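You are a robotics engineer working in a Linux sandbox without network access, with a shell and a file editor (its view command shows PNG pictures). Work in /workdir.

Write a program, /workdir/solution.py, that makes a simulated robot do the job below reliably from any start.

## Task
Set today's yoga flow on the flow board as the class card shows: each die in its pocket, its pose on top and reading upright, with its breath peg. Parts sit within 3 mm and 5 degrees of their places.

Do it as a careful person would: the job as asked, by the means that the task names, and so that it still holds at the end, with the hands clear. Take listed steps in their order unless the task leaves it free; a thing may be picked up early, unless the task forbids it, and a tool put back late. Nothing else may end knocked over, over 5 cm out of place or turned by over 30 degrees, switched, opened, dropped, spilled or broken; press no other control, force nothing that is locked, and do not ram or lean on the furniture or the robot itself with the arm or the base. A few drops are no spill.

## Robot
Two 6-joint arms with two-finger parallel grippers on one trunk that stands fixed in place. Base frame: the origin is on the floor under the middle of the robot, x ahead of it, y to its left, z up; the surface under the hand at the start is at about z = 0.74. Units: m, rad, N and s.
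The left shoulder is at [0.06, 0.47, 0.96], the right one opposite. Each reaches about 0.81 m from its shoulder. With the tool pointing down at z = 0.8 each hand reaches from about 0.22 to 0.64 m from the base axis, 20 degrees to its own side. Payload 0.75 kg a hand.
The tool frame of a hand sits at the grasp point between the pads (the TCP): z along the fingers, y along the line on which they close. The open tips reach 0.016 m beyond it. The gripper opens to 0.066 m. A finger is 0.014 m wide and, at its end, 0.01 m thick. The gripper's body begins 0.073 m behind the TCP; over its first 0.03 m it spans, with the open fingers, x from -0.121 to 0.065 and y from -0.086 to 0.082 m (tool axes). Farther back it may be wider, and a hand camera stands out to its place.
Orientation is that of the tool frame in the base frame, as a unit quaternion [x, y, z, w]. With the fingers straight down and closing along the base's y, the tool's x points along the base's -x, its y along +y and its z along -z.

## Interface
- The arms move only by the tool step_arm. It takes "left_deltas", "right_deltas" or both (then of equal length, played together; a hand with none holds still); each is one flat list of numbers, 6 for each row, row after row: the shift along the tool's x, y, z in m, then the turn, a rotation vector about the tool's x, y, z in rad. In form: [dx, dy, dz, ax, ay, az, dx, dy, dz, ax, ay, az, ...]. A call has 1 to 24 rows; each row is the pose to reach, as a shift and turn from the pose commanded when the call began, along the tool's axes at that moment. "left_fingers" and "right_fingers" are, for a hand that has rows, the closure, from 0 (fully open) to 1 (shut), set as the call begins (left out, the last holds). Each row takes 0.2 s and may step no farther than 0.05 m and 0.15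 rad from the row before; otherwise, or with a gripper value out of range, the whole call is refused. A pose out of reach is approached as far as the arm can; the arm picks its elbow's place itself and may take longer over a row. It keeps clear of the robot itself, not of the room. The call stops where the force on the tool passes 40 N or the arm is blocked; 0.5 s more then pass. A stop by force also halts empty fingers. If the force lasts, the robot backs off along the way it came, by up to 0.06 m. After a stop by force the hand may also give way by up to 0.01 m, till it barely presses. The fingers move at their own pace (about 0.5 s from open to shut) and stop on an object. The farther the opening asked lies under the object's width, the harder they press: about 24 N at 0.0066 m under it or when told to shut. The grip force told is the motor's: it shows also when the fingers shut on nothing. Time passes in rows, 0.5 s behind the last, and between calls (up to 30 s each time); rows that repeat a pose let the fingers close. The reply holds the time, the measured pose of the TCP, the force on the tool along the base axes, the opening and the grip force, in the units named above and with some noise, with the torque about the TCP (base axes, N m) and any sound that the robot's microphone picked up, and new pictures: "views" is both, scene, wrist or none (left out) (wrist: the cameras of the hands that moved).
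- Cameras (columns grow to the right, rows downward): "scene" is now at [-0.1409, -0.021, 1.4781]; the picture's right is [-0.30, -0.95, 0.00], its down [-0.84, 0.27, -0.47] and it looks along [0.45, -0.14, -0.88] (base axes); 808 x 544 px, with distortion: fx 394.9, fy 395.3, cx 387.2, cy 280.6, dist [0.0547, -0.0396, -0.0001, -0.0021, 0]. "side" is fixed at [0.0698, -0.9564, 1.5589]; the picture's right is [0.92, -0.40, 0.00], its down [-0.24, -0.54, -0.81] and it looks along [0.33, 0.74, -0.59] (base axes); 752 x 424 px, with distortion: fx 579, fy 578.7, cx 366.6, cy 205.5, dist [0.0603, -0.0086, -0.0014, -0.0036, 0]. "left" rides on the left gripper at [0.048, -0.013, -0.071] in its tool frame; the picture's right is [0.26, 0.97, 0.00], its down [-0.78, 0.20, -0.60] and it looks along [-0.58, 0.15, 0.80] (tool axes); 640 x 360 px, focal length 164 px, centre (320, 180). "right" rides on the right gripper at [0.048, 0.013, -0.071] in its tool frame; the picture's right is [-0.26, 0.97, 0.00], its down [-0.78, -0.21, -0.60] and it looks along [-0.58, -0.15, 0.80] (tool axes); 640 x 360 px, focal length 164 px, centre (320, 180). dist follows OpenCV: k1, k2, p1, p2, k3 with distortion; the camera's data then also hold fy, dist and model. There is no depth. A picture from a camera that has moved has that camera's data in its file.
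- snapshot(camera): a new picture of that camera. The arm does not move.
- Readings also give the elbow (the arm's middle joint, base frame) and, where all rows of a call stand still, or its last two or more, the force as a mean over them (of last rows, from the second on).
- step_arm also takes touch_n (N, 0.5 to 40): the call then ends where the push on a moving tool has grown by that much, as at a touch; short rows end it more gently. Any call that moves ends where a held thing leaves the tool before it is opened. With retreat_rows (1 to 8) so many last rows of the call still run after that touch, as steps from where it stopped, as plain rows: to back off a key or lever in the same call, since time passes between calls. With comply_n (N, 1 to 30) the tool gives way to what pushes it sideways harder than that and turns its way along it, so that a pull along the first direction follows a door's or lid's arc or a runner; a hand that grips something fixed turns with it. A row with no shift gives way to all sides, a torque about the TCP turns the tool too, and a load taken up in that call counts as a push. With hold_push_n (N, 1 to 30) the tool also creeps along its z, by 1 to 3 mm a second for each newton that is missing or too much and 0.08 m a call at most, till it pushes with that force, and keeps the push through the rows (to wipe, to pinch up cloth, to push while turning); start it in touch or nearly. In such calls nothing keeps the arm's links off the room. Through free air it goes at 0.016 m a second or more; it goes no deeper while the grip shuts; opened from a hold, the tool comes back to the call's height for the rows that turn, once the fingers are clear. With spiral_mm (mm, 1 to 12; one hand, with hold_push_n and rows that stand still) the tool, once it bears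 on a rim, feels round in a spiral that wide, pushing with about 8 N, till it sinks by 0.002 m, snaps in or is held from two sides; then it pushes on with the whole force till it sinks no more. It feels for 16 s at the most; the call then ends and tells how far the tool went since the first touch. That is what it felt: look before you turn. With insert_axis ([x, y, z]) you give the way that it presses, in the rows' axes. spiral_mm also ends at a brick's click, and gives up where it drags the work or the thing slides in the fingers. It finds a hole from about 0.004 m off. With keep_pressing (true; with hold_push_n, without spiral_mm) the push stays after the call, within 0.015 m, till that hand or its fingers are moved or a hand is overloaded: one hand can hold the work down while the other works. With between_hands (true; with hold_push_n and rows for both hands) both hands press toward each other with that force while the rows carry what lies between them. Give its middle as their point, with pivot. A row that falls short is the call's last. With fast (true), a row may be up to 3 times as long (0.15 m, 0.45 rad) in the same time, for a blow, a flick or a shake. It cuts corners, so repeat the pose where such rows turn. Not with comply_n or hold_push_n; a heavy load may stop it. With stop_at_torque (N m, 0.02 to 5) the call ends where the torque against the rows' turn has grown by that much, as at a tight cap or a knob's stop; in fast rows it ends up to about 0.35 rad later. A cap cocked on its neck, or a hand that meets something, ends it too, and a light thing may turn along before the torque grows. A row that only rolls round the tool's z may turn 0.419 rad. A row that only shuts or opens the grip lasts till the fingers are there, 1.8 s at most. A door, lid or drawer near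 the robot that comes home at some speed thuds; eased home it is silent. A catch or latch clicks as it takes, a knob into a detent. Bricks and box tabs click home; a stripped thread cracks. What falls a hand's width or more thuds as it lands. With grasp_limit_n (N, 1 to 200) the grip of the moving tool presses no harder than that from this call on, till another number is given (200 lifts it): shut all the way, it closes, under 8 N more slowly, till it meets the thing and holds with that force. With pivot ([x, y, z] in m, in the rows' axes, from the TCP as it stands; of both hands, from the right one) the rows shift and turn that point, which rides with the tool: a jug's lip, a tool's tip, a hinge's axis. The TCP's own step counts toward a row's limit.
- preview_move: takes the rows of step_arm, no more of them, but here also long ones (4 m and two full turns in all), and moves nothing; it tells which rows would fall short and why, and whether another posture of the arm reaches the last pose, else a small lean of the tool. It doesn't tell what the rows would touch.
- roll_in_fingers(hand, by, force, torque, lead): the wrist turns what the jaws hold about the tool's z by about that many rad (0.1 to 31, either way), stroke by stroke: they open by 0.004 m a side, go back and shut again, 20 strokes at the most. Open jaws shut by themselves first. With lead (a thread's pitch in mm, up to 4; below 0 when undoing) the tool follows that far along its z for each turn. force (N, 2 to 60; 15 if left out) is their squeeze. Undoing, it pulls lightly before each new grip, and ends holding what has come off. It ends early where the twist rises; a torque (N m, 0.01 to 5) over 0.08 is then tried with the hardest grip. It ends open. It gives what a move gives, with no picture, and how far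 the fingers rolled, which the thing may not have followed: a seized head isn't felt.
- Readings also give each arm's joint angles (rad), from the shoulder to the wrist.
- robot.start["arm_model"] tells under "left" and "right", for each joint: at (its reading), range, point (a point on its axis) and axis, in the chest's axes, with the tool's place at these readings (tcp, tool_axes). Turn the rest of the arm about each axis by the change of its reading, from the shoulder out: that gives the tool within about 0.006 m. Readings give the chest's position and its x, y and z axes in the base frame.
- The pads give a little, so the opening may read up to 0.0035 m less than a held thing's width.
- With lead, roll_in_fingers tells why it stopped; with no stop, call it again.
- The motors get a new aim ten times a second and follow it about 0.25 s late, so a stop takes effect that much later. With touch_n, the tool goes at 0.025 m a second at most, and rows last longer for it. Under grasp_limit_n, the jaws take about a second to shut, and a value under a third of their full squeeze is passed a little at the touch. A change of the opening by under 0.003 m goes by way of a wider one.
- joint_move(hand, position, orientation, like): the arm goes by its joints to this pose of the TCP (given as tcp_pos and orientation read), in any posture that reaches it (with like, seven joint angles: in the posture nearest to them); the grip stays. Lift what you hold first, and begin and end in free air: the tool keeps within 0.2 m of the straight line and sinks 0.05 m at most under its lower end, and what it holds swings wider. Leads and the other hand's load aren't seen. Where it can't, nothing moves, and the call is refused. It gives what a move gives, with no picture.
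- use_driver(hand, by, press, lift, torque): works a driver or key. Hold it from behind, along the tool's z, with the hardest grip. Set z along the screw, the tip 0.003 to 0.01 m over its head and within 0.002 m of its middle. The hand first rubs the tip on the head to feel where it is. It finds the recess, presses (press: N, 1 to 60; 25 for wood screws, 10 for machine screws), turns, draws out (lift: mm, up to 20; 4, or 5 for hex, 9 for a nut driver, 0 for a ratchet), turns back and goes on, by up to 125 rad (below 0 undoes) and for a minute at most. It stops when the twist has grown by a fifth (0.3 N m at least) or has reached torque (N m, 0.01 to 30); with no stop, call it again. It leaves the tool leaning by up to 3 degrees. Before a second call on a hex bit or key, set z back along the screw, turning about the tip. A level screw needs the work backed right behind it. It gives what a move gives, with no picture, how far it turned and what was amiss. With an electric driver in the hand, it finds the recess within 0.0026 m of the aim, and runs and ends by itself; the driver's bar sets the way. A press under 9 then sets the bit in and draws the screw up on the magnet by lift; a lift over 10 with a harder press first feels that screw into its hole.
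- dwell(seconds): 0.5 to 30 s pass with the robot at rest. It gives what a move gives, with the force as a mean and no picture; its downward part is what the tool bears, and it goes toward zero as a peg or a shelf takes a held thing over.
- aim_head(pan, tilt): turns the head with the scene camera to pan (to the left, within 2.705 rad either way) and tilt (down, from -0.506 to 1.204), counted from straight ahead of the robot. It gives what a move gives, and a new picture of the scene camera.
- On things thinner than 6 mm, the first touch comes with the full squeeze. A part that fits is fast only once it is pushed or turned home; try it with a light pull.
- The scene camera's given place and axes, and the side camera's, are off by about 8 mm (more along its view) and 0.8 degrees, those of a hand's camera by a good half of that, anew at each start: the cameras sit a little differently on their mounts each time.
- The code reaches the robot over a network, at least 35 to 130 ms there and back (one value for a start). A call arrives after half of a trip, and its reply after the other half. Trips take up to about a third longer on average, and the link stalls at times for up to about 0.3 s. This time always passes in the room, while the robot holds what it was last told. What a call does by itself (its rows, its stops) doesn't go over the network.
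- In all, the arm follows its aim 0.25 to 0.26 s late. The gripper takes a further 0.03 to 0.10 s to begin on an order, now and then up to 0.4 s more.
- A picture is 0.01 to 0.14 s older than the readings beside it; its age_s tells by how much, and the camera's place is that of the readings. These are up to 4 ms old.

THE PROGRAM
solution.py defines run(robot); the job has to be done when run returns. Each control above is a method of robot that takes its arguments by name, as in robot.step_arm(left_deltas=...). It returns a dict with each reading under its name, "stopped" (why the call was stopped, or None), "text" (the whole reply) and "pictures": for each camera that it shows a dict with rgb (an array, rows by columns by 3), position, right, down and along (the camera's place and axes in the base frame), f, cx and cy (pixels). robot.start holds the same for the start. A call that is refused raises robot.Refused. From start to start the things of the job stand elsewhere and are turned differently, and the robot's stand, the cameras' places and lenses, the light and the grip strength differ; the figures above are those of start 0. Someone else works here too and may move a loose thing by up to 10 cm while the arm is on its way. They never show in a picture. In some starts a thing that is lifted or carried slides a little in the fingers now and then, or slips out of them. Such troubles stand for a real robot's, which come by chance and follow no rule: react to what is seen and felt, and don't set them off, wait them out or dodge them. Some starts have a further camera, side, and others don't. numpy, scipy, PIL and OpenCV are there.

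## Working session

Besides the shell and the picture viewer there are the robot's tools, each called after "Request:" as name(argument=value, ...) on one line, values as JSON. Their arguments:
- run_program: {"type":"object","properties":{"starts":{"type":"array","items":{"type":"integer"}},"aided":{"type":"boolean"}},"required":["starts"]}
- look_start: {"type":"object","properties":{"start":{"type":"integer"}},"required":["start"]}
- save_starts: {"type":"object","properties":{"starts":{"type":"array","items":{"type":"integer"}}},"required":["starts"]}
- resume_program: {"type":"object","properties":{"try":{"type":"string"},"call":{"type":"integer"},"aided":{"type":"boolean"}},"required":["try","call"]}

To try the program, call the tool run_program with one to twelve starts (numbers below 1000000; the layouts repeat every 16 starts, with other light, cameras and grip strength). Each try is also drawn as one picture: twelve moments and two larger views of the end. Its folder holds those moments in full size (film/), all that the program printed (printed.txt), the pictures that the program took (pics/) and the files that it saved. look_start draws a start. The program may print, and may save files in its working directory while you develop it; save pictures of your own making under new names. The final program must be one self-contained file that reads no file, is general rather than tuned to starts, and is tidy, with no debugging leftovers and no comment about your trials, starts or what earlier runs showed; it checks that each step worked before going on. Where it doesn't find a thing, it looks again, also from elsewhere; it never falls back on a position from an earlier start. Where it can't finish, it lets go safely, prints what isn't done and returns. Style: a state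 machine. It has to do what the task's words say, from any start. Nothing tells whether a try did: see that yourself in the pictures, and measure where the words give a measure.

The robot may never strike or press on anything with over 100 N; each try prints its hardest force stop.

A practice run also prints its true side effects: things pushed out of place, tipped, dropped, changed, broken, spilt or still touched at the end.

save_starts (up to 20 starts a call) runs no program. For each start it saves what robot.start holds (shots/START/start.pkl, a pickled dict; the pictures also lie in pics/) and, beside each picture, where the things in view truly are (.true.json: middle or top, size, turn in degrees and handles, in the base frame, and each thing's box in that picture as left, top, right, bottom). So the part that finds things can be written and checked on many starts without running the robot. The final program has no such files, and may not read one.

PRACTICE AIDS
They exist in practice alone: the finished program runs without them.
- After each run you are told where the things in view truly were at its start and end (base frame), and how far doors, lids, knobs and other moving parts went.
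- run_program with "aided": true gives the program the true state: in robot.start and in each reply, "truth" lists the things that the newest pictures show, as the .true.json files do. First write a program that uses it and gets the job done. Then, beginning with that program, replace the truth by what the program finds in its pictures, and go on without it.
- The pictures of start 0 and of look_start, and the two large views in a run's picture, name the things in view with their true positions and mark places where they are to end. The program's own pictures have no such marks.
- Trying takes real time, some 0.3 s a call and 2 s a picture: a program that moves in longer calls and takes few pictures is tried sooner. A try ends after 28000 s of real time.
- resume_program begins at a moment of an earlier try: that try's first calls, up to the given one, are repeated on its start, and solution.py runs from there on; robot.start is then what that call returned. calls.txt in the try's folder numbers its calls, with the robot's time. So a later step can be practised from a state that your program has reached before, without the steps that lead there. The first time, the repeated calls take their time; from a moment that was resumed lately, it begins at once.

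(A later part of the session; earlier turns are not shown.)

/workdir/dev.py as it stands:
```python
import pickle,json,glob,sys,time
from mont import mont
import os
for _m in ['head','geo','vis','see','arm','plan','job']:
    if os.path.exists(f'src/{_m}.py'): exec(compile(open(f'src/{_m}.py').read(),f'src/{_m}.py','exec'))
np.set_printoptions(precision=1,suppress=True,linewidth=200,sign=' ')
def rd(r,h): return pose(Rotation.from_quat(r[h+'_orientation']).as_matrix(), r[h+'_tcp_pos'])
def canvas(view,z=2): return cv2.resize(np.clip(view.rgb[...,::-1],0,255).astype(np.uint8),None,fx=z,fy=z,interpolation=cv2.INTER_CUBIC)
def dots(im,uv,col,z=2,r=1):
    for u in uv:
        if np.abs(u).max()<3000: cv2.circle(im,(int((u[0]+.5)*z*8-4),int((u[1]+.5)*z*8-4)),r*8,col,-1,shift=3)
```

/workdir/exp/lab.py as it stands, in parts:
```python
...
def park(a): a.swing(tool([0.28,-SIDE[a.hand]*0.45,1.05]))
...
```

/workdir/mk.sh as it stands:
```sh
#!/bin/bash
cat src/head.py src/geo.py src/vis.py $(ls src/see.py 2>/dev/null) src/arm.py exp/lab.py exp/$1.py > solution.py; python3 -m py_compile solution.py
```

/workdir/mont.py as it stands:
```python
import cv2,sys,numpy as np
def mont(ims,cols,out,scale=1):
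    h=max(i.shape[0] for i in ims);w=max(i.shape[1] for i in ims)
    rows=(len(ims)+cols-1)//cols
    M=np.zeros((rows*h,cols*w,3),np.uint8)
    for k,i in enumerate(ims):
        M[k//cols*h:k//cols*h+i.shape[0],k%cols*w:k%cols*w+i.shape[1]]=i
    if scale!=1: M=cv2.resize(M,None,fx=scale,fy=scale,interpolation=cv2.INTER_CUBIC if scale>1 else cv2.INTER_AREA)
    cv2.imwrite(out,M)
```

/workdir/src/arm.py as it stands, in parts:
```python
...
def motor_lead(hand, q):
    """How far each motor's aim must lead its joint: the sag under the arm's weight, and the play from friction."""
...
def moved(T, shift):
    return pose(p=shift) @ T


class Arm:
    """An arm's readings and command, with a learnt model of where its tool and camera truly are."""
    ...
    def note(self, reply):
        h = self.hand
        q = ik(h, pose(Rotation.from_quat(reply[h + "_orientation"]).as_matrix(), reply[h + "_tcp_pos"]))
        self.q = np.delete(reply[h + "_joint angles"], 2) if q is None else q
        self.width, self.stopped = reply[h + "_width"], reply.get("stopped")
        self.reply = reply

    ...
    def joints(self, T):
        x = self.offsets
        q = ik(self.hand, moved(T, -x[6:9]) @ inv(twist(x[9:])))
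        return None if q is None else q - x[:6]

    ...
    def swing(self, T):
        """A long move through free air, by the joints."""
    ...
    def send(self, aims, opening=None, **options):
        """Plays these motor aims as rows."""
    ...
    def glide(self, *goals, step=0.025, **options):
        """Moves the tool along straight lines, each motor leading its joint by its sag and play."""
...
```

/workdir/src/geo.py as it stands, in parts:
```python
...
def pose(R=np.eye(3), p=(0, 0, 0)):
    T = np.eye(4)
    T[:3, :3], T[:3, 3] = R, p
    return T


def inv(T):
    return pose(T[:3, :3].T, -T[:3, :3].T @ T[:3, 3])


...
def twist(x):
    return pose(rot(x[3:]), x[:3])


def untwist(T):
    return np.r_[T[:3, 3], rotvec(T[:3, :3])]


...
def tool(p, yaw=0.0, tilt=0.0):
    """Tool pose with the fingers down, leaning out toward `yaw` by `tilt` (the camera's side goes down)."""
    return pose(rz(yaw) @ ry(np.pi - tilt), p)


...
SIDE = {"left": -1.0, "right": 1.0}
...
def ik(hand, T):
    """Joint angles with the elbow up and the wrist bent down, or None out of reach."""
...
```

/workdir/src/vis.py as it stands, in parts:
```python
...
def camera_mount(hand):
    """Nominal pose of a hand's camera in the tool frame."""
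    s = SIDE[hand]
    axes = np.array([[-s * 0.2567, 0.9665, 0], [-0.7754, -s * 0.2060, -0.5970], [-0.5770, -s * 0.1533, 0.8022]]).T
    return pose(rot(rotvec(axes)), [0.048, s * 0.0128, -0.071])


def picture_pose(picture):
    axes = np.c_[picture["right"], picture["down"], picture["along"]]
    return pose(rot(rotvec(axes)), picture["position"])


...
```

```bash
cd /workdir; cut -c1-220 runs/005_start0/printed.txt | head -130
```

```text
{'name': 'purple pose die', 'centre': [0.3, -0.007, 0.76], 'size': [0.04, 0.04, 0.04], 'yaw': 141.0, 'tilt': 0, 'foot_top_z': [0.74, 0.78]} {'name': 'blue breath peg', 'centre': [0.282, 0.084, 0.755], 'size': [0.018, 0.0
   board [-2.3 -1.1  2.1] [-3.9 -0.   4.5] 0.87 290
   board [ 0.8 -1.3  0.3] [ 0.2 -0.   0.5] 0.89 176
   board [ 1.6  0.7 -0.1] [ 0.2 -0.4  0.1] 0.81 261
   board [ 0.2 -0.1 -0.4] [ 0.  -0.2  0.1] 0.93 190
   board [-0.6 -0.  -0.1] [-0.2 -0.1  0.1] 0.90 230
   board [-1.  -0.7 -1.5] [ 0.   0.2 -0.1] 0.96 189
above t 20.6 [-0.1  0.6 -0.8] [ 0.1  0.  -0.3] F [0.1, -1.9, 0.3] w 0.0663 0.1 None
   trim t 21.7 [ 0.4  1.2 -3.1] [ 0.2  0.   0.4] F [-0.8, 2.4, 1.3] w 0.0663 0.1 None
   trim t 22.7 [-0.9  0.1 -2.1] [ 0.2  0.   0.3] F [1.5, 0.8, -2.3] w 0.0663 0.1 None
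   trim t 23.6 [-1.6 -1.4  0.9] [-0.1  0.3 -0.2] F [1.9, -3.7, -0.9] w 0.0663 0.0 None
grasp t 24.6 [ 0.6  1.  -0.2] [ 0.1  0.1 -0.1] F [0.1, 0.1, 1.3] w 0.0663 0.0 None
   trim t 25.6 [ 0.9  0.5 -1. ] [ 0.  -0.1 -0. ] F [-0.4, 2.3, 1.1] w 0.0663 0.1 None
   trim t 26.6 [ 0.2  0.4 -0.5] [-0.   0.2  0.6] F [0.2, 0.3, -1.0] w 0.0663 0.1 None
shut t 28.6 [ 0.1 -1.1  0.8] [-0.4  0.2  0.7] F [0.3, -1.4, -2.0] w 0.0 19.3 None
   truth purple [0.328, -0.045, 0.76] 160.0 0 [0.74, 0.78]
lift t 29.9 [-1.2  0.4 -0.3] [-0.3  0.  -0. ] F [-0.3, -0.1, -1.0] w 0.0 19.3 None
   truth purple [0.328, -0.045, 0.76] 160.0 0 [0.74, 0.78]
hover t 33.1 [ 0.6  1.  -1.9] [ 0.1  0.1  0.2] F [-2.7, 2.8, 1.1] w 0.0 18.7 None
   board [-0.6 -0.3 -0.1] [-0.  -0.1 -0. ] 0.93 136
low t 34.0 [ 0.4  1.2  0.1] [ 0.1  0.1  0.2] F [0.4, 0.6, 1.1] w 0.0 18.4 None
   trim t 35.0 [-1.2 -0.4 -2.1] [ 0.1  0.1  0. ] F [-0.7, 0.8, 0.8] w 0.0 18.6 None
   trim t 36.0 [-0.2  0.5 -1.1] [ 0.1  0.2  0.2] F [-0.4, 0.1, -1.5] w 0.0 18.6 None
   board [-0.3  0.  -0.1] [-0. -0. -0.] 0.86 122
   truth purple [0.328, -0.045, 0.76] 160.0 0 [0.74, 0.78]
down 0 t 37.2 [ 1.5  0.   3.1] [-0.1 -0.3  0.1] F [4.2, -1.8, -0.7] w 0.0 19.0 None
down -0.003 t 38.5 [ 0.5  0.4 -0.8] [-0.1  0.   0.3] F [-0.8, 0.3, 1.6] w 0.0 19.4 None
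down -0.006 t 39.2 [-0.3  0.1  0.3] [-0.2 -0.1 -0.1] F [0.7, -1.6, 0.5] w 0.0 19.0 None
down -0.012 t 40.4 [-0.7 -0.  -0.7] [-0.   0.1 -0.1] F [-2.6, 2.8, 0.8] w 0.0 18.8 None
   board [-0.4 -0.  -0. ] [-0.1  0.   0. ] 0.77 108
   truth purple [0.328, -0.045, 0.76] 160.0 0 [0.74, 0.78]
up t 41.6 [ 0.2  0.   0.9] [-0.2  0.   0. ] F [1.1, -0.7, -1.3] w 0.0 18.9 None
   truth purple [0.328, -0.045, 0.76] 160.0 0 [0.74, 0.78]
hover t 43.4 [-0.8 -1.   1.1] [ 0.1 -0.2 -0.3] F [0.5, -0.4, 1.1] w 0.0 19.0 None
   board [ 0.2 -0.3 -0.4] [ 0.  -0.2  0. ] 0.95 142
low t 44.5 [-0.1 -0.8  0.2] [-0.1 -0.  -0.2] F [0.4, -0.7, 2.0] w 0.0 18.6 None
   trim t 45.5 [-0.7  0.6 -1.8] [ 0.1  0.2  0.1] F [-0.1, 1.5, 1.5] w 0.0 18.4 None
   trim t 46.4 [ 1.6  0.3  0.8] [-0.1 -0.3  0.4] F [-0.8, 0.7, -1.7] w 0.0 18.6 None
   board [-0.1  0.2  0.1] [-0.  -0.1  0. ] 0.88 119
   truth purple [0.328, -0.045, 0.76] 160.0 0 [0.74, 0.78]
down 0 t 47.6 [-0.7  0.2 -0.5] [-0.  -0.   0.1] F [1.0, -0.5, 1.8] w 0.0 19.1 None
down -0.003 t 48.4 [-0.8 -0.6 -0.9] [-0.   0.1 -0. ] F [-3.0, 2.6, 1.2] w 0.0 19.2 None
down -0.006 t 49.2 [ 0.4 -1.  -0.3] [-0.  -0.1 -0. ] F [-2.7, 1.5, 1.1] w 0.0 19.2 None
down -0.012 t 50.1 [ 0.3 -0.7  0.1] [ 0.   0.   0.1] F [0.1, 0.5, 0.9] w 0.0 19.0 None
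   board [-0.2 -0.   0.2] [-0.1 -0.1 -0. ] 0.83 111
   truth purple [0.328, -0.045, 0.76] 160.0 0 [0.74, 0.78]
spiral t 68.7 [  0.2  -2.1 -30.8] [-0.6 -1.  -1.1] F [0.1, -1.8, 8.0] w 0.0 18.6 None
   TEXT ["left joints allow a turn about the tool's z of: [4.014, -1.92]", 'the left tool went since the first touch: [-0.0001, -0.0014, 0.0]']
   board [-0.4 -0.3  0.1] [-0.2 -0.1 -0.1] 0.76 96
   truth purple [0.328, -0.045, 0.76] 160.0 0 [0.74, 0.78]
up t 70.2 [ -5.    8.4 -15.5] [ 1.2  1.5  1.2] F [0.3, 1.0, -1.1] w 0.0 19.1 None
   truth purple [0.328, -0.045, 0.76] 160.0 0 [0.74, 0.78]
hover t 71.8 [-0.5 -0.9 -0.3] [-0.2  0.2 -0.4] F [0.7, -0.2, 1.3] w 0.0 18.4 None
   board [-0.2  0.1 -0.2] [-0.1  0.  -0. ] 0.91 139
low t 73.0 [ 0.2 -0.4  0.4] [-0.1 -0.   0.1] F [0.0, -0.4, 0.3] w 0.0 18.6 None
   trim t 73.9 [-0.5  0.2 -1.3] [-0.  -0.   0.1] F [-0.1, -0.5, 1.5] w 0.0 18.8 None
   trim t 74.9 [-0.7  0.6 -1.3] [-0.   0.1 -0. ] F [0.8, -0.2, -1.9] w 0.0 18.9 None
   board [ 0.1 -0.3  0.1] [-0. -0. -0.] 0.83 118
   truth purple [0.328, -0.045, 0.76] 160.0 0 [0.74, 0.78]
down 0 t 76.1 [-0.3  0.4 -0.5] [ 0.3 -0.1 -0.2] F [-1.0, -0.2, 1.7] w 0.0 18.7 None
down -0.003 t 76.9 [ 0.5 -0.4  0.9] [-0.3 -0.1 -0.1] F [-1.2, 1.4, -0.1] w 0.0 18.9 None
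down -0.006 t 77.8 [ 0.5  0.8 -0.1] [ 0.2  0.1 -0. ] F [-2.2, 1.9, 0.7] w 0.0 18.6 None
down -0.012 t 78.8 [ 0.3  0.5  0.2] [ 0.2 -0.3  0. ] F [0.8, -0.3, 1.0] w 0.0 18.5 None
   board [-0.3 -0.1  0.4] [-0.1 -0.  -0. ] 0.82 111
   truth purple [0.328, -0.045, 0.76] 160.0 0 [0.74, 0.78]
spiral t 97.4 [  0.2  -2.1 -30.9] [-0.6 -0.8 -1.6] F [0.5, -1.8, 9.1] w 0.0 18.6 None
   TEXT ["left joints allow a turn about the tool's z of: [4.014, -1.92]", 'the left tool went since the first touch: [-0.0001, -0.0015, 0.0]']
   board [-0.4  0.1  0.1] [-0.2 -0.2 -0.1] 0.79 98
   truth purple [0.328, -0.045, 0.76] 160.0 0 [0.74, 0.78]
up t 98.8 [ -6.6   7.1 -16.1] [ 1.1  1.5  0.8] F [-0.1, -1.2, -2.5] w 0.0 18.9 None
   truth purple [0.328, -0.045, 0.76] 160.0 0 [0.74, 0.78]
put t 102.2 [-0.9 -0.6 -0.5] [-0.1  0.2 -0.2] F [0.7, 0.7, 1.5] w 0.0 19.0 None
up t 105.2 [ 0.9 -1.   0.7] [-0.1  0.  -0.2] F [1.1, 0.0, -1.7] w 0.0522 0.0 None
   truth purple [0.328, -0.045, 0.76] 160.0 0 [0.74, 0.78]
above t 109.7 [-0.8  0.7 -0.1] [ 0.3 -0.1  0.1] F [0.0, -0.5, 1.4] w 0.036 0.1 None
grasp t 110.7 [-1.5 -0.4  0.2] [ 0.3  0.2 -0.2] F [0.2, -0.4, 2.0] w 0.036 0.0 None
   trim t 111.7 [-0.6 -0.9 -0.8] [-0.2 -0.2 -0.1] F [-0.2, 0.0, 1.4] w 0.036 0.0 None
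   trim t 112.7 [ 0.6  1.   0.5] [ 0.2 -0.   0.3] F [-0.1, 0.6, -2.8] w 0.036 0.0 None
shut t 114.5 [ 0.4  0.9  0.5] [ 0.2  0.2  0.4] F [0.2, -0.2, -0.2] w 0.0166 23.8 None
   truth blue [0.282, 0.085, 0.756] 176.0 0 [0.741, 0.772]
lift t 115.8 [-0.2 -0.9 -0.2] [-0.1  0.  -0.3] F [0.0, -0.8, -2.0] w 0.0166 24.6 None
   truth blue [0.281, 0.083, 0.825] 176.0 0 [0.81, 0.841]
hover t 118.5 [ 0.2  2.1 -1. ] [ 0.1  0.2 -0.1] F [-2.4, 2.9, -0.2] w 0.0166 23.9 None
   board [ 0.8  0.1 -1. ] [-0.3 -0.4 -0. ] 0.83 252
low t 119.7 [-0.8  0.2 -0.4] [-0.1  0.3  0.1] F [0.5, -0.3, 1.3] w 0.0166 24.2 None
   trim t 120.7 [-0.3 -0.3 -0.9] [ 0.1 -0.2 -0.2] F [0.5, -0.2, 1.1] w 0.0166 23.9 None
   trim t 121.6 [-0.9  0.8 -0.8] [ 0.2  0.3  0.4] F [-0.2, -0.2, -2.1] w 0.0166 24.4 None
   board [ 0.6  0.2 -0.7] [-0.3 -0.3 -0.1] 0.79 203
   truth blue [0.48, 0.204, 0.787] 179.0 0 [0.771, 0.802]
down 0 t 122.8 [-1.8  1.1 -2.2] [ 0.3  0.5  0.2] F [-0.2, 0.2, 1.5] w 0.0166 24.1 None
down -0.003 t 123.8 [-1.   0.6 -1.1] [-0.   0.2 -0. ] F [-0.2, -0.8, 2.0] w 0.0166 23.8 None
down -0.006 t 124.5 [-1.   0.3 -1.2] [ 0.1  0.3 -0. ] F [-2.7, 2.1, 1.1] w 0.0166 24.3 None
   board [ 0.6  0.2 -0.7] [-0.2 -0.2 -0. ] 0.79 184
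   truth blue [0.48, 0.203, 0.776] 178.0 0 [0.761, 0.792]
spiral t 142.3 [ -6.4   0.9 -15. ] [-1.4 -1.2 -1.1] F [-0.8, -0.9, 10.6] w 0.0166 24.1 None
   TEXT ["left joints allow a turn about the tool's z of: [4.189, -1.92]", 'the left tool went since the first touch: [-0.0059, 0.001, -0.0018]']
   board [-3.6  1.3  1.8] [ 0.1 -0.2  0.5] 0.74 180
   truth blue [0.473, 0.204, 0.771] 176.0 2 [0.755, 0.787]
up t 143.5 [ -5.6   7.6 -13.7] [ 1.4  1.5  0.3] F [-0.8, -0.6, -1.7] w 0.0166 24.0 None
   truth blue [0.479, 0.203, 0.825] 177.0 2 [0.809, 0.841]
hover t 145.1 [-0.8 -0.1 -0.1] [ 0.2  0.3  0.1] F [1.1, -0.6, 1.2] w 0.0166 24.6 None
   board [-7.8 -0.9  3.6] [ 0.4 -0.3  1.1] 0.82 252
low t 146.2 [-0.2 -0.9  1. ] [-0.   0.2 -0.3] F [0.5, -1.0, 0.5] w 0.0166 23.6 None
   trim t 147.2 [ 0.2  0.2 -1.1] [ 0.1  0.2  0.3] F [-0.4, -0.9, 1.3] w 0.0166 23.5 None
   trim t 148.2 [-0.3  1.4 -0.9] [-0.  -0.5  0. ] F [2.9, -1.2, -1.8] w 0.0166 24.0 None
   board [-5.7 -0.1  3.5] [ 0.3 -0.2  0.9] 0.80 209
   truth blue [0.479, 0.206, 0.788] 177.0 1 [0.772, 0.804]
down 0 t 149.4 [-0.9  0.7 -0.2] [ 0.1  0.1 -0.3] F [0.0, -0.8, 1.7] w 0.0166 24.6 None
down -0.003 t 150.3 [ 0.3  1.   0.1] [ 0.   0.   0.3] F [-1.5, 1.0, 1.4] w 0.0166 24.2 None
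down -0.006 t 151.3 [ 1.3 -0.7  2.5] [ 0.  -0.1 -0.2] F [-3.1, 2.3, 4.6] w 0.0166 24.0 None
   board [-4.4  0.1  2.8] [ 0.4 -0.   0.8] 0.77 190
   truth blue [0.479, 0.205, 0.782] 177.0 2 [0.766, 0.797]
spiral t 164.3 [ -4.1  -0.6 -13.3] [-1.1 -2.2  0.1] F [-2.0, 1.2, 2.9] w 0.0166 24.1 stopped in row 2 (left hand): it sank and bears again, or is held from two sides; the commanded pose is now the measured one
   TEXT ["left joints allow a turn about the tool's z of: [4.363, -1.745]", 'the left tool went since the first touch: [-0.0063, 0.0005, -0.0094]', 'stopped in row 2 (left hand): it sank and bears again, or is held from 
   board [-4.2  0.3  3.3] [ 0.5  0.1  0.8] 0.76 176
   truth blue [0.472, 0.205, 0.774] 177.0 12 [0.757, 0.791]
up t 165.5 [-0.8  0.7 -1.3] [-0. -0. -0.] F [0.0, 0.4, -0.8] w 0.0166 23.7 None
   truth blue [0.476, 0.206, 0.826] 178.0 14 [0.808, 0.843]
hover t 167.2 [ 0.9 -0.4  0.1] [ 0.2 -0.3 -0.1] F [0.6, -0.1, 1.1] w 0.0166 24.0 None
   board [-6.9 -1.6  4.7] [ 0.5 -0.1  1. ] 0.81 249
low t 168.3 [-0.2 -0.5 -0.2] [-0.   0.1  0.1] F [0.0, -0.1, 2.1] w 0.0166 24.2 None
   trim t 169.3 [ 0.2  0.6 -0.4] [ 0.1  0.   0.1] F [1.6, -1.7, -1.6] w 0.0166 24.2 None
   trim t 170.2 [-0.2  0.1 -0.9] [-0.3  0.1  0. ] F [3.3, -1.1, -1.3] w 0.0166 24.3 None
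   board [-5.6 -0.8  4. ] [ 0.5  0.1  0.9] 0.80 214
   truth blue [0.471, 0.209, 0.79] 178.0 14 [0.772, 0.807]
down 0 t 171.5 [ 0.6  0.   0.1] [-0.2 -0.  -0.1] F [-0.8, 0.1, 0.9] w 0.0166 24.2 None
down -0.003 t 172.6 [-0.   0.1 -0.7] [-0.2 -0.1  0. ] F [0.3, -0.8, 1.6] w 0.0166 23.9 None
down -0.006 t 173.3 [-0.5 -0.6  0. ] [ 0.1 -0.2  0.1] F [-1.5, 1.8, 1.2] w 0.0166 24.2 None
   board [-4.8 -0.2  3.3] [ 0.5  0.2  0.7] 0.75 178
   truth blue [0.47, 0.209, 0.78] 178.0 14 [0.763, 0.798]
```

View /workdir/runs/005_start0/film.png

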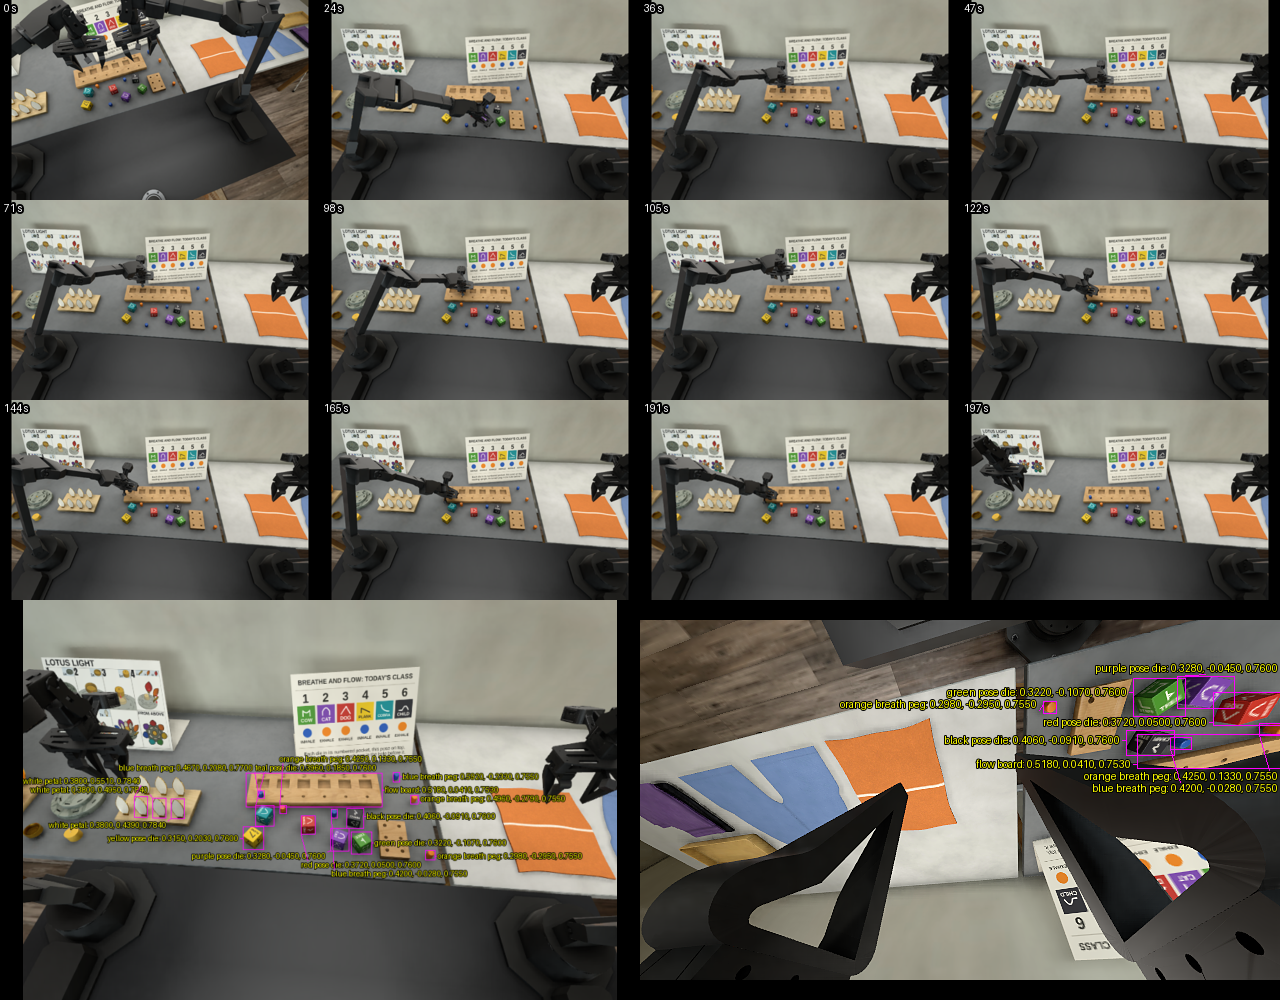

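```bash
cd /workdir; cat > t15.py <<'E'
from dev import *
L=pickle.load(open('runs/005_start0/log.pkl','rb'))
h='left'; cmd=None; last=None
for tag,n,k,r in L:
    if n=='joint_move' and k['hand']==h: cmd=pose(Rotation.from_quat(k['orientation']).as_matrix(),k['position'])
    if n=='step_arm': cmd=cmd@twist(np.array(k['left_deltas'][-6:]))
    if r and r.get('truth'):
        p=[t for t in r['truth'] if t['name'].startswith('purple')]
        if p and p[0]['centre']!=last: last=p[0]['centre']; print('   purple at',last,tag)
    if tag in('over die','above','grasp','hover','low') and r and r.get('t',0)<48:
        if n in('step_arm','joint_move'):
            q=np.delete(r['left_joint angles'],2); T=rd(r,h)
            print(tag,n,r['t'],'aim',(ik(h,cmd)*1e3)%100,'q',(q*1e3)%100,'lead',(ik(h,cmd)-q)*1e3,T[:3,3]*1e3)
        elif h in r['pictures']:
            T=picture_pose(r['pictures'][h])@inv(camera_mount(h)); print('      pic',(ik(h,T)*1e3)%100,T[:3,3]*1e3)
    if r and r.get('t',0)>48: break
E
python3 t15.py
```

```text
   purple at [0.3, -0.007, 0.76] 
      pic [ 61.5  93.3  92.1  51.5  94.5  42.1] [299.1  -2.1 865. ]
   purple at [0.327, -0.021, 0.76] above
above step_arm 20.6 aim [ 51.   73.7  30.7  85.2  72.4  25.1] q [ 55.  81.  35.  91.  72.  12.] lead [-4.  -7.3 -4.3 -5.8  0.4 13.1] [ 302.7    2.3  814.1]
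above step_arm 21.7 aim [ 59.3  73.7  19.   83.9  75.3  31.2] q [ 55.  86.  34.  84.  74.  29.] lead [  4.3 -12.3 -15.   -0.1   1.3   2.2] [ 303.2    2.9  811.8]
above step_arm 22.7 aim [ 59.8  49.8  17.1  90.5  77.4  16.1] q [ 59.  86.  30.  86.  81.  29.] lead [  0.8 -36.2 -12.9   4.5  -3.6 -12.9] [ 301.9    1.8  812.8]
above step_arm 23.6 aim [ 52.   45.2  29.4  97.1  72.8   4.1] q [ 57.  81.  30.   2.  79.  10.] lead [ -5.  -35.8  -0.6  -4.9  -6.2  -5.9] [ 301.2    0.2  815.8]
      pic [ 55.8  83.   23.5   4.7  80.5   5.3] [302.2  -0.7 816.1]
grasp step_arm 24.6 aim [ 52.   57.7  38.2  23.1  88.9  96.8] q [ 54.  63.  41.  33.  94.  81.] lead [-2.  -5.3 -2.8 -9.9 -5.1 15.8] [ 304.4    3.   775. ]
grasp step_arm 25.6 aim [ 59.3  58.3  26.5  16.7  88.9   6.5] q [ 54.  67.  42.  25.  89.  92.] lead [  5.3  -8.7 -15.5  -8.3  -0.1  14.5] [ 304.8    2.6  774.2]
grasp step_arm 26.6 aim [ 61.   33.5  25.5  28.5  91.8   6.5] q [ 55.  67.  39.  26.  97.   2.] lead [  6.  -33.5 -13.5   2.5  -5.2   4.5] [ 304.     2.5  774.7]
      pic [ 54.4  69.4  30.4  31.7  99.6  96.8] [ 305.     1.1  775.2]
   purple at [0.328, -0.045, 0.76] grasp
grasp step_arm 28.6 aim [ 61.   33.5  25.5  28.5  91.8   6.5] q [ 55.  65.  37.  32.  94.   1.] lead [  6.  -31.5 -11.5  -3.5  -2.2   5.5] [ 303.9    1.   776. ]
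      pic [ 54.7  68.5  30.2  34.6  94.6  96.9] [304.8  -0.2 775.9]
hover step_arm 33.1 aim [ 76.4  27.3  57.   78.2  39.9  17.8] q [ 79.  40.  71.  81.  41.   9.] lead [ -2.6 -12.7 -14.   -2.8  -1.1   8.8] [ 539.4  143.7  829. ]
      pic [ 78.1  45.2  59.1  83.1  46.3   6.6] [ 540.8  142.5  829.5]
low step_arm 34.0 aim [ 86.   69.2  86.8  49.8  82.4  49.5] q [ 79.  78.  88.  56.  89.  44.] lead [ 7.  -8.8 -1.2 -6.2 -6.6  5.5] [ 539.1  144.5  805. ]
low step_arm 35.0 aim [ 87.9  69.2  87.7  49.8  79.3  49.5] q [ 84.  82.  92.  53.  85.  47.] lead [  3.9 -12.8  -4.3  -3.2  -5.7   2.5] [ 537.5  143.   802.8]
low step_arm 36.0 aim [ 77.8  42.9  75.1  55.1  85.3  40.5] q [ 81.  82.  86.  60.  91.  38.] lead [ -3.2 -39.1 -10.9  -4.9  -5.7   2.5] [ 538.5  143.8  803.8]
      pic [ 80.6  86.   75.9  62.3  94.5  36.7] [ 539.6  142.4  803.9]
hover step_arm 43.4 aim [ 73.1  28.4  69.   72.6  34.7  13.8] q [ 81.  33.  74.  75.  38.   7.] lead [-7.9 -4.6 -5.  -2.4 -3.3  6.8] [ 539.5  142.9  831.8]
      pic [ 79.8  39.2  64.2  78.1  42.3   4.4] [ 540.6  142.1  831.8]
low step_arm 44.5 aim [ 72.9  72.1  81.7  51.8  83.2  43.8] q [ 77.  80.  85.  60.  85.  30.] lead [-4.1 -7.9 -3.3 -8.2 -1.8 13.8] [ 540.5  143.6  805. ]
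low step_arm 45.5 aim [ 72.3  72.1  82.3  49.8  86.1  48.1] q [ 77.  82.  86.  60.  87.  38.] lead [ -4.7  -9.9  -3.7 -10.2  -0.9  10.1] [ 539.9  145.   803. ]
low step_arm 46.4 aim [ 72.3  45.7  70.   48.3  83.6  48.1] q [ 77.  82.  79.  53.  89.  44.] lead [ -4.7 -36.3  -9.   -4.7  -5.4   4.1] [ 542.2  144.8  805.5]
      pic [ 76.6  86.7  70.   56.3  92.9  41.8] [ 543.1  143.5  805.7]
```

```bash
cd /workdir; cat > t16.py <<'E'
from dev import *
np.set_printoptions(precision=2)
for run,h in (('005_start0','left'),):
    L=pickle.load(open(f'runs/{run}/log.pkl','rb')); C=[]
    for tag,n,k,r in L:
        if r and h+'_tcp_pos' in r: T=rd(r,h)
        elif r and h in r['pictures']: C.append(untwist(inv(camera_mount(h))@inv(T)@picture_pose(r['pictures'][h]))*1e3)
    print(np.mean(C,0),np.std(C,0))
for st in (0,2,5):
    L=pickle.load(open(f'runs/004_start{st}/log.pkl','rb'))
    for h in SIDE:
        C=[untwist(inv(camera_mount(h))@inv(rd(r,h))@picture_pose(r['pictures'][h]))*1e3 for t,c,r in L[1:] if h in r['pictures'] and h+'_tcp_pos' in r]
        print(st,h,np.mean(C,0),np.std(C,0))
E
python3 t16.py
cat > exp/e4.py <<'E'
def main(robot):
    a=Arm(robot,'left'); R=Arm(robot,'right'); park(R)
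    G=tool([.5,.1,.90],-.3,D(25)); a.swing(G)
    def line(tag):
        sag,play=motor_lead(a.hand,a.q)
        print('%-8s'%tag,a.reply['t'],'pos',(a.T[:3,3]-G[:3,3])*1e3,'dq',(a.q-a.joints(G))*1e3,'lead-sag',(a.aim-a.q-sag)*1e3)
    def watch(n,s=.5):
        for i in range(n): a.note(robot.dwell(seconds=s)); line('  dwell')
    print(motor_lead(a.hand,a.q)[0]*1e3,motor_lead(a.hand,a.q)[1]*1e3)
    line('swing'); watch(3); watch(2,3)
    for d in ([0,0,-.03],[0.01,.02,.03]):
        G=moved(G,d); a.glide(G); line('glide'); watch(3); watch(2,3)
    for d in ([0,0,-.03],[-0.01,-.02,.03]):
        G=moved(G,d); a.glide(G); line('glide'); a.send([a.q+motor_lead(a.hand,a.q)[0]]); line('relax'); watch(2); watch(1,3)
    for j in range(6):
        base=a.q+motor_lead(a.hand,a.q)[0]; G=a.T; st=motor_lead(a.hand,a.q)[1][j]*.5+.001
        print('joint',j)
        for k in (0,1,2,3,4,5,3,1,-1,-2,-3,-4,0):
            a.send([base+np.eye(6)[j]*k*st]); line('  %.1f'%(k*st*1e3))
E
./mk.sh e4
```

```text
[-1.06  0.49  0.72  1.04 -0.72 -0.23] [ 0.39  0.28  0.34  0.95  0.97  0.89]
0 left [-0.55  0.63  0.81  0.67 -0.91 -0.45] [ 0.9   0.33  0.37  0.84  1.21  0.63]
0 right [ 1.14 -0.66 -0.26  1.19  0.62 -0.75] [ 0.59  0.53  0.98  0.68  1.03  0.68]
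2 left [ 0.68 -0.13 -0.96  0.48 -1.2   1.55] [ 0.87  0.43  0.47  1.04  1.    0.78]
2 right [-1.73 -0.08  0.19  0.07  0.06  0.34] [ 0.51  0.53  0.87  1.02  0.74  0.81]
5 left [ 0.29 -0.07 -1.03  1.05  0.4   0.88] [ 0.96  0.4   0.36  0.84  0.96  1.31]
5 right [-1.05  0.31  1.05  0.78  1.49 -0.16] [ 0.75  0.52  0.79  1.01  0.8   0.52]
```

Request:
run_program(starts=[0], aided=true)

```text
start 0: the program ran to its end; ended at 112 s after 107 calls; force stops 0; side effects: none; picture: runs/006_start0/film.png
truly, at the start (base frame, m): flow board middle [0.526, 0.035, 0.753], turned -88.0 degrees; green pose die middle [0.322, -0.107, 0.76], turned -56.0 degrees; purple pose die middle [0.3, -0.007, 0.76], turned 141.0 degrees; red pose die middle [0.372, 0.05, 0.76], turned -172.0 degrees; yellow pose die middle [0.315, 0.203, 0.76], turned 59.0 degrees; teal pose die middle [0.396, 0.185, 0.76], turned -21.0 degrees; black pose die middle [0.406, -0.091, 0.76], turned -14.0 degrees; blue breath peg middle [0.282, 0.084, 0.755], turned 177.0 degrees; orange breath peg middle [0.496, -0.279, 0.755], turned 26.0 degrees; orange breath peg middle [0.425, 0.133, 0.755], turned -14.0 degrees; blue breath peg middle [0.592, -0.233, 0.755], turned 12.0 degrees; blue breath peg middle [0.42, -0.028, 0.755], turned -143.0 degrees; orange breath peg middle [0.298, -0.295, 0.755], turned 177.0 degrees; peg holder middle [0.345, -0.2, 0.75], turned -90.0 degrees
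truly, at the end (base frame, m): flow board middle [0.526, 0.035, 0.753], turned -88.0 degrees; green pose die middle [0.322, -0.107, 0.76], turned -56.0 degrees; purple pose die middle [0.3, -0.007, 0.76], turned 141.0 degrees; red pose die middle [0.372, 0.05, 0.76], turned -172.0 degrees; yellow pose die middle [0.315, 0.203, 0.76], turned 59.0 degrees; teal pose die middle [0.396, 0.185, 0.76], turned -21.0 degrees; black pose die middle [0.406, -0.091, 0.76], turned -14.0 degrees; blue breath peg middle [0.282, 0.084, 0.755], turned 177.0 degrees; orange breath peg middle [0.496, -0.279, 0.755], turned 26.0 degrees; orange breath peg middle [0.425, 0.133, 0.755], turned -14.0 degrees; blue breath peg middle [0.592, -0.233, 0.755], turned 12.0 degrees; blue breath peg middle [0.42, -0.028, 0.755], turned -143.0 degrees; orange breath peg middle [0.298, -0.295, 0.755], turned 177.0 degrees; class card middle [0.758, -0.081, 0.873], turned -80.0 degrees; peg holder middle [0.345, -0.2, 0.75], turned -90.0 degrees; white petal middle [0.38, 0.439, 0.784], turned -90.0 degrees
 1.8 -5.2 -1.7  1.3]
  7.2    96.2 pos [-1.2  0.4  0.1] dq [ 0.8 -0.5 -1.5  2.4  8.5  2.7] lead-sag [-0.8  0.4  1.5 -2.4 -1.3 -2.7]
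  9.0    96.9 pos [-1.3  1.   0.2] dq [ 0.2 -0.5 -2.6  3.  12.6  1.5] lead-sag [-0.2  0.5  2.6 -3.  -3.7 -1.5]
  5.4    97.7 pos [-1.5  1.3  0.3] dq [-0.4 -1.  -2.7  5.  14.5 -0.3] lead-sag [ 0.4  1.   2.6 -5.  -9.1  0.3]
  1.8    98.5 pos [-0.1 -1.   1.4] dq [ 0.5 -0.6 -3.6  3.8  1.7  0. ] lead-sag [-0.5  0.6  3.6 -3.8  0.1 -0. ]
  -1.8   99.2 pos [-0.1 -1.1  1.4] dq [ 0.6 -0.4 -4.   3.8  1.9  0.2] lead-sag [-0.6  0.4  4.  -3.8 -3.7 -0.2]
  -3.6   100.0 pos [ 0.  -1.1  1.5] dq [ 0.5 -0.2 -4.6  3.9  2.4 -0.2] lead-sag [-0.5  0.2  4.6 -3.9 -5.9  0.2]
  -5.4   100.8 pos [ 0.  -1.1  1.6] dq [ 0.5 -0.3 -4.8  4.   2.6 -0.2] lead-sag [-0.5  0.3  4.8 -4.  -8.   0.2]
  -7.2   101.5 pos [-0.2 -0.8  1.7] dq [ 0.3 -1.4 -3.3  4.3  2.7 -0.2] lead-sag [-0.3  1.4  3.4 -4.3 -9.9  0.2]
  0.0    102.3 pos [-0.1 -0.9  1.9] dq [ 0.3 -1.1 -4.6  4.4  3.6 -0.5] lead-sag [-0.3  1.1  4.6 -4.4 -3.5  0.5]
joint 5
  0.0    103.1 pos [-0.3  0.4 -0.2] dq [ 0.1  0.  -0.  -0.2  2.8 -0.2] lead-sag [-0.1 -0.   0.   0.2 -2.8  0.2]
  3.5    103.8 pos [-0.3  0.3 -0.1] dq [ 0.2  0.2 -0.6 -0.2  3.3 -0.2] lead-sag [-0.2 -0.2  0.6  0.2 -3.3  3.7]
  7.0    104.6 pos [-0.3  0.3 -0. ] dq [ 0.2  0.1 -0.8 -0.1  3.5 -0.2] lead-sag [-0.2 -0.1  0.8  0.1 -3.5  7.2]
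  10.5   105.4 pos [ 0.   0.4  0.3] dq [ 0.1 -0.9  0.5 -2.1  1.1  9.1] lead-sag [-0.1  0.8 -0.5  2.1 -1.1  1.4]
  14.0   106.1 pos [ 0.   0.3  0.4] dq [ 0.3 -0.7 -0.1 -2.1  1.6  9.1] lead-sag [-0.3  0.7  0.1  2.1 -1.6  4.9]
  17.5   106.9 pos [ 0.   0.3  0.5] dq [ 0.3 -0.8 -0.3 -2.   1.8  9. ] lead-sag [-0.3  0.8  0.3  2.  -1.8  8.5]
  10.5   107.7 pos [ 0.   0.2  0.6] dq [ 0.4 -0.7 -0.9 -2.   2.3  9. ] lead-sag [-0.4  0.7  0.9  2.  -2.3  1.5]
  3.5    108.4 pos [ 0.5 -0.9  1.1] dq [ 0.9 -0.6 -1.2 -2.1 -3.2 10. ] lead-sag [-0.9  0.6  1.2  2.1  3.2 -6.5]
  -3.5   109.2 pos [ 0.  -0.6  0.5] dq [ 1.   1.1 -3.6 -0.5  2.9  2.7] lead-sag [-1.  -1.1  3.6  0.5 -2.9 -6.2]
  -7.0   110.0 pos [ 0.2 -0.5  0.7] dq [-0.   0.4 -3.   1.8  1.4  0.7] lead-sag [ 0.  -0.4  3.  -1.9 -1.4 -7.7]
  -10.5  110.7 pos [ 0.2 -0.5  0.8] dq [ 0.5  0.7 -3.9  0.2  2.8 -0.5] lead-sag [ -0.5  -0.7   3.9  -0.1  -2.8 -10. ]
  -14.0  111.5 pos [-1.  -0.6  0.5] dq [  0.9  -0.1  -2.8   5.1   5.5 -17. ] lead-sag [-0.9  0.1  2.8 -5.1 -5.6  3. ]
  0.0    112.3 pos [-0.7 -0.4  0.7] dq [ 0.8  0.6 -4.8  3.5  7.9 -8.3] lead-sag [-0.8 -0.6  4.8 -3.5 -7.9  8.3]
```

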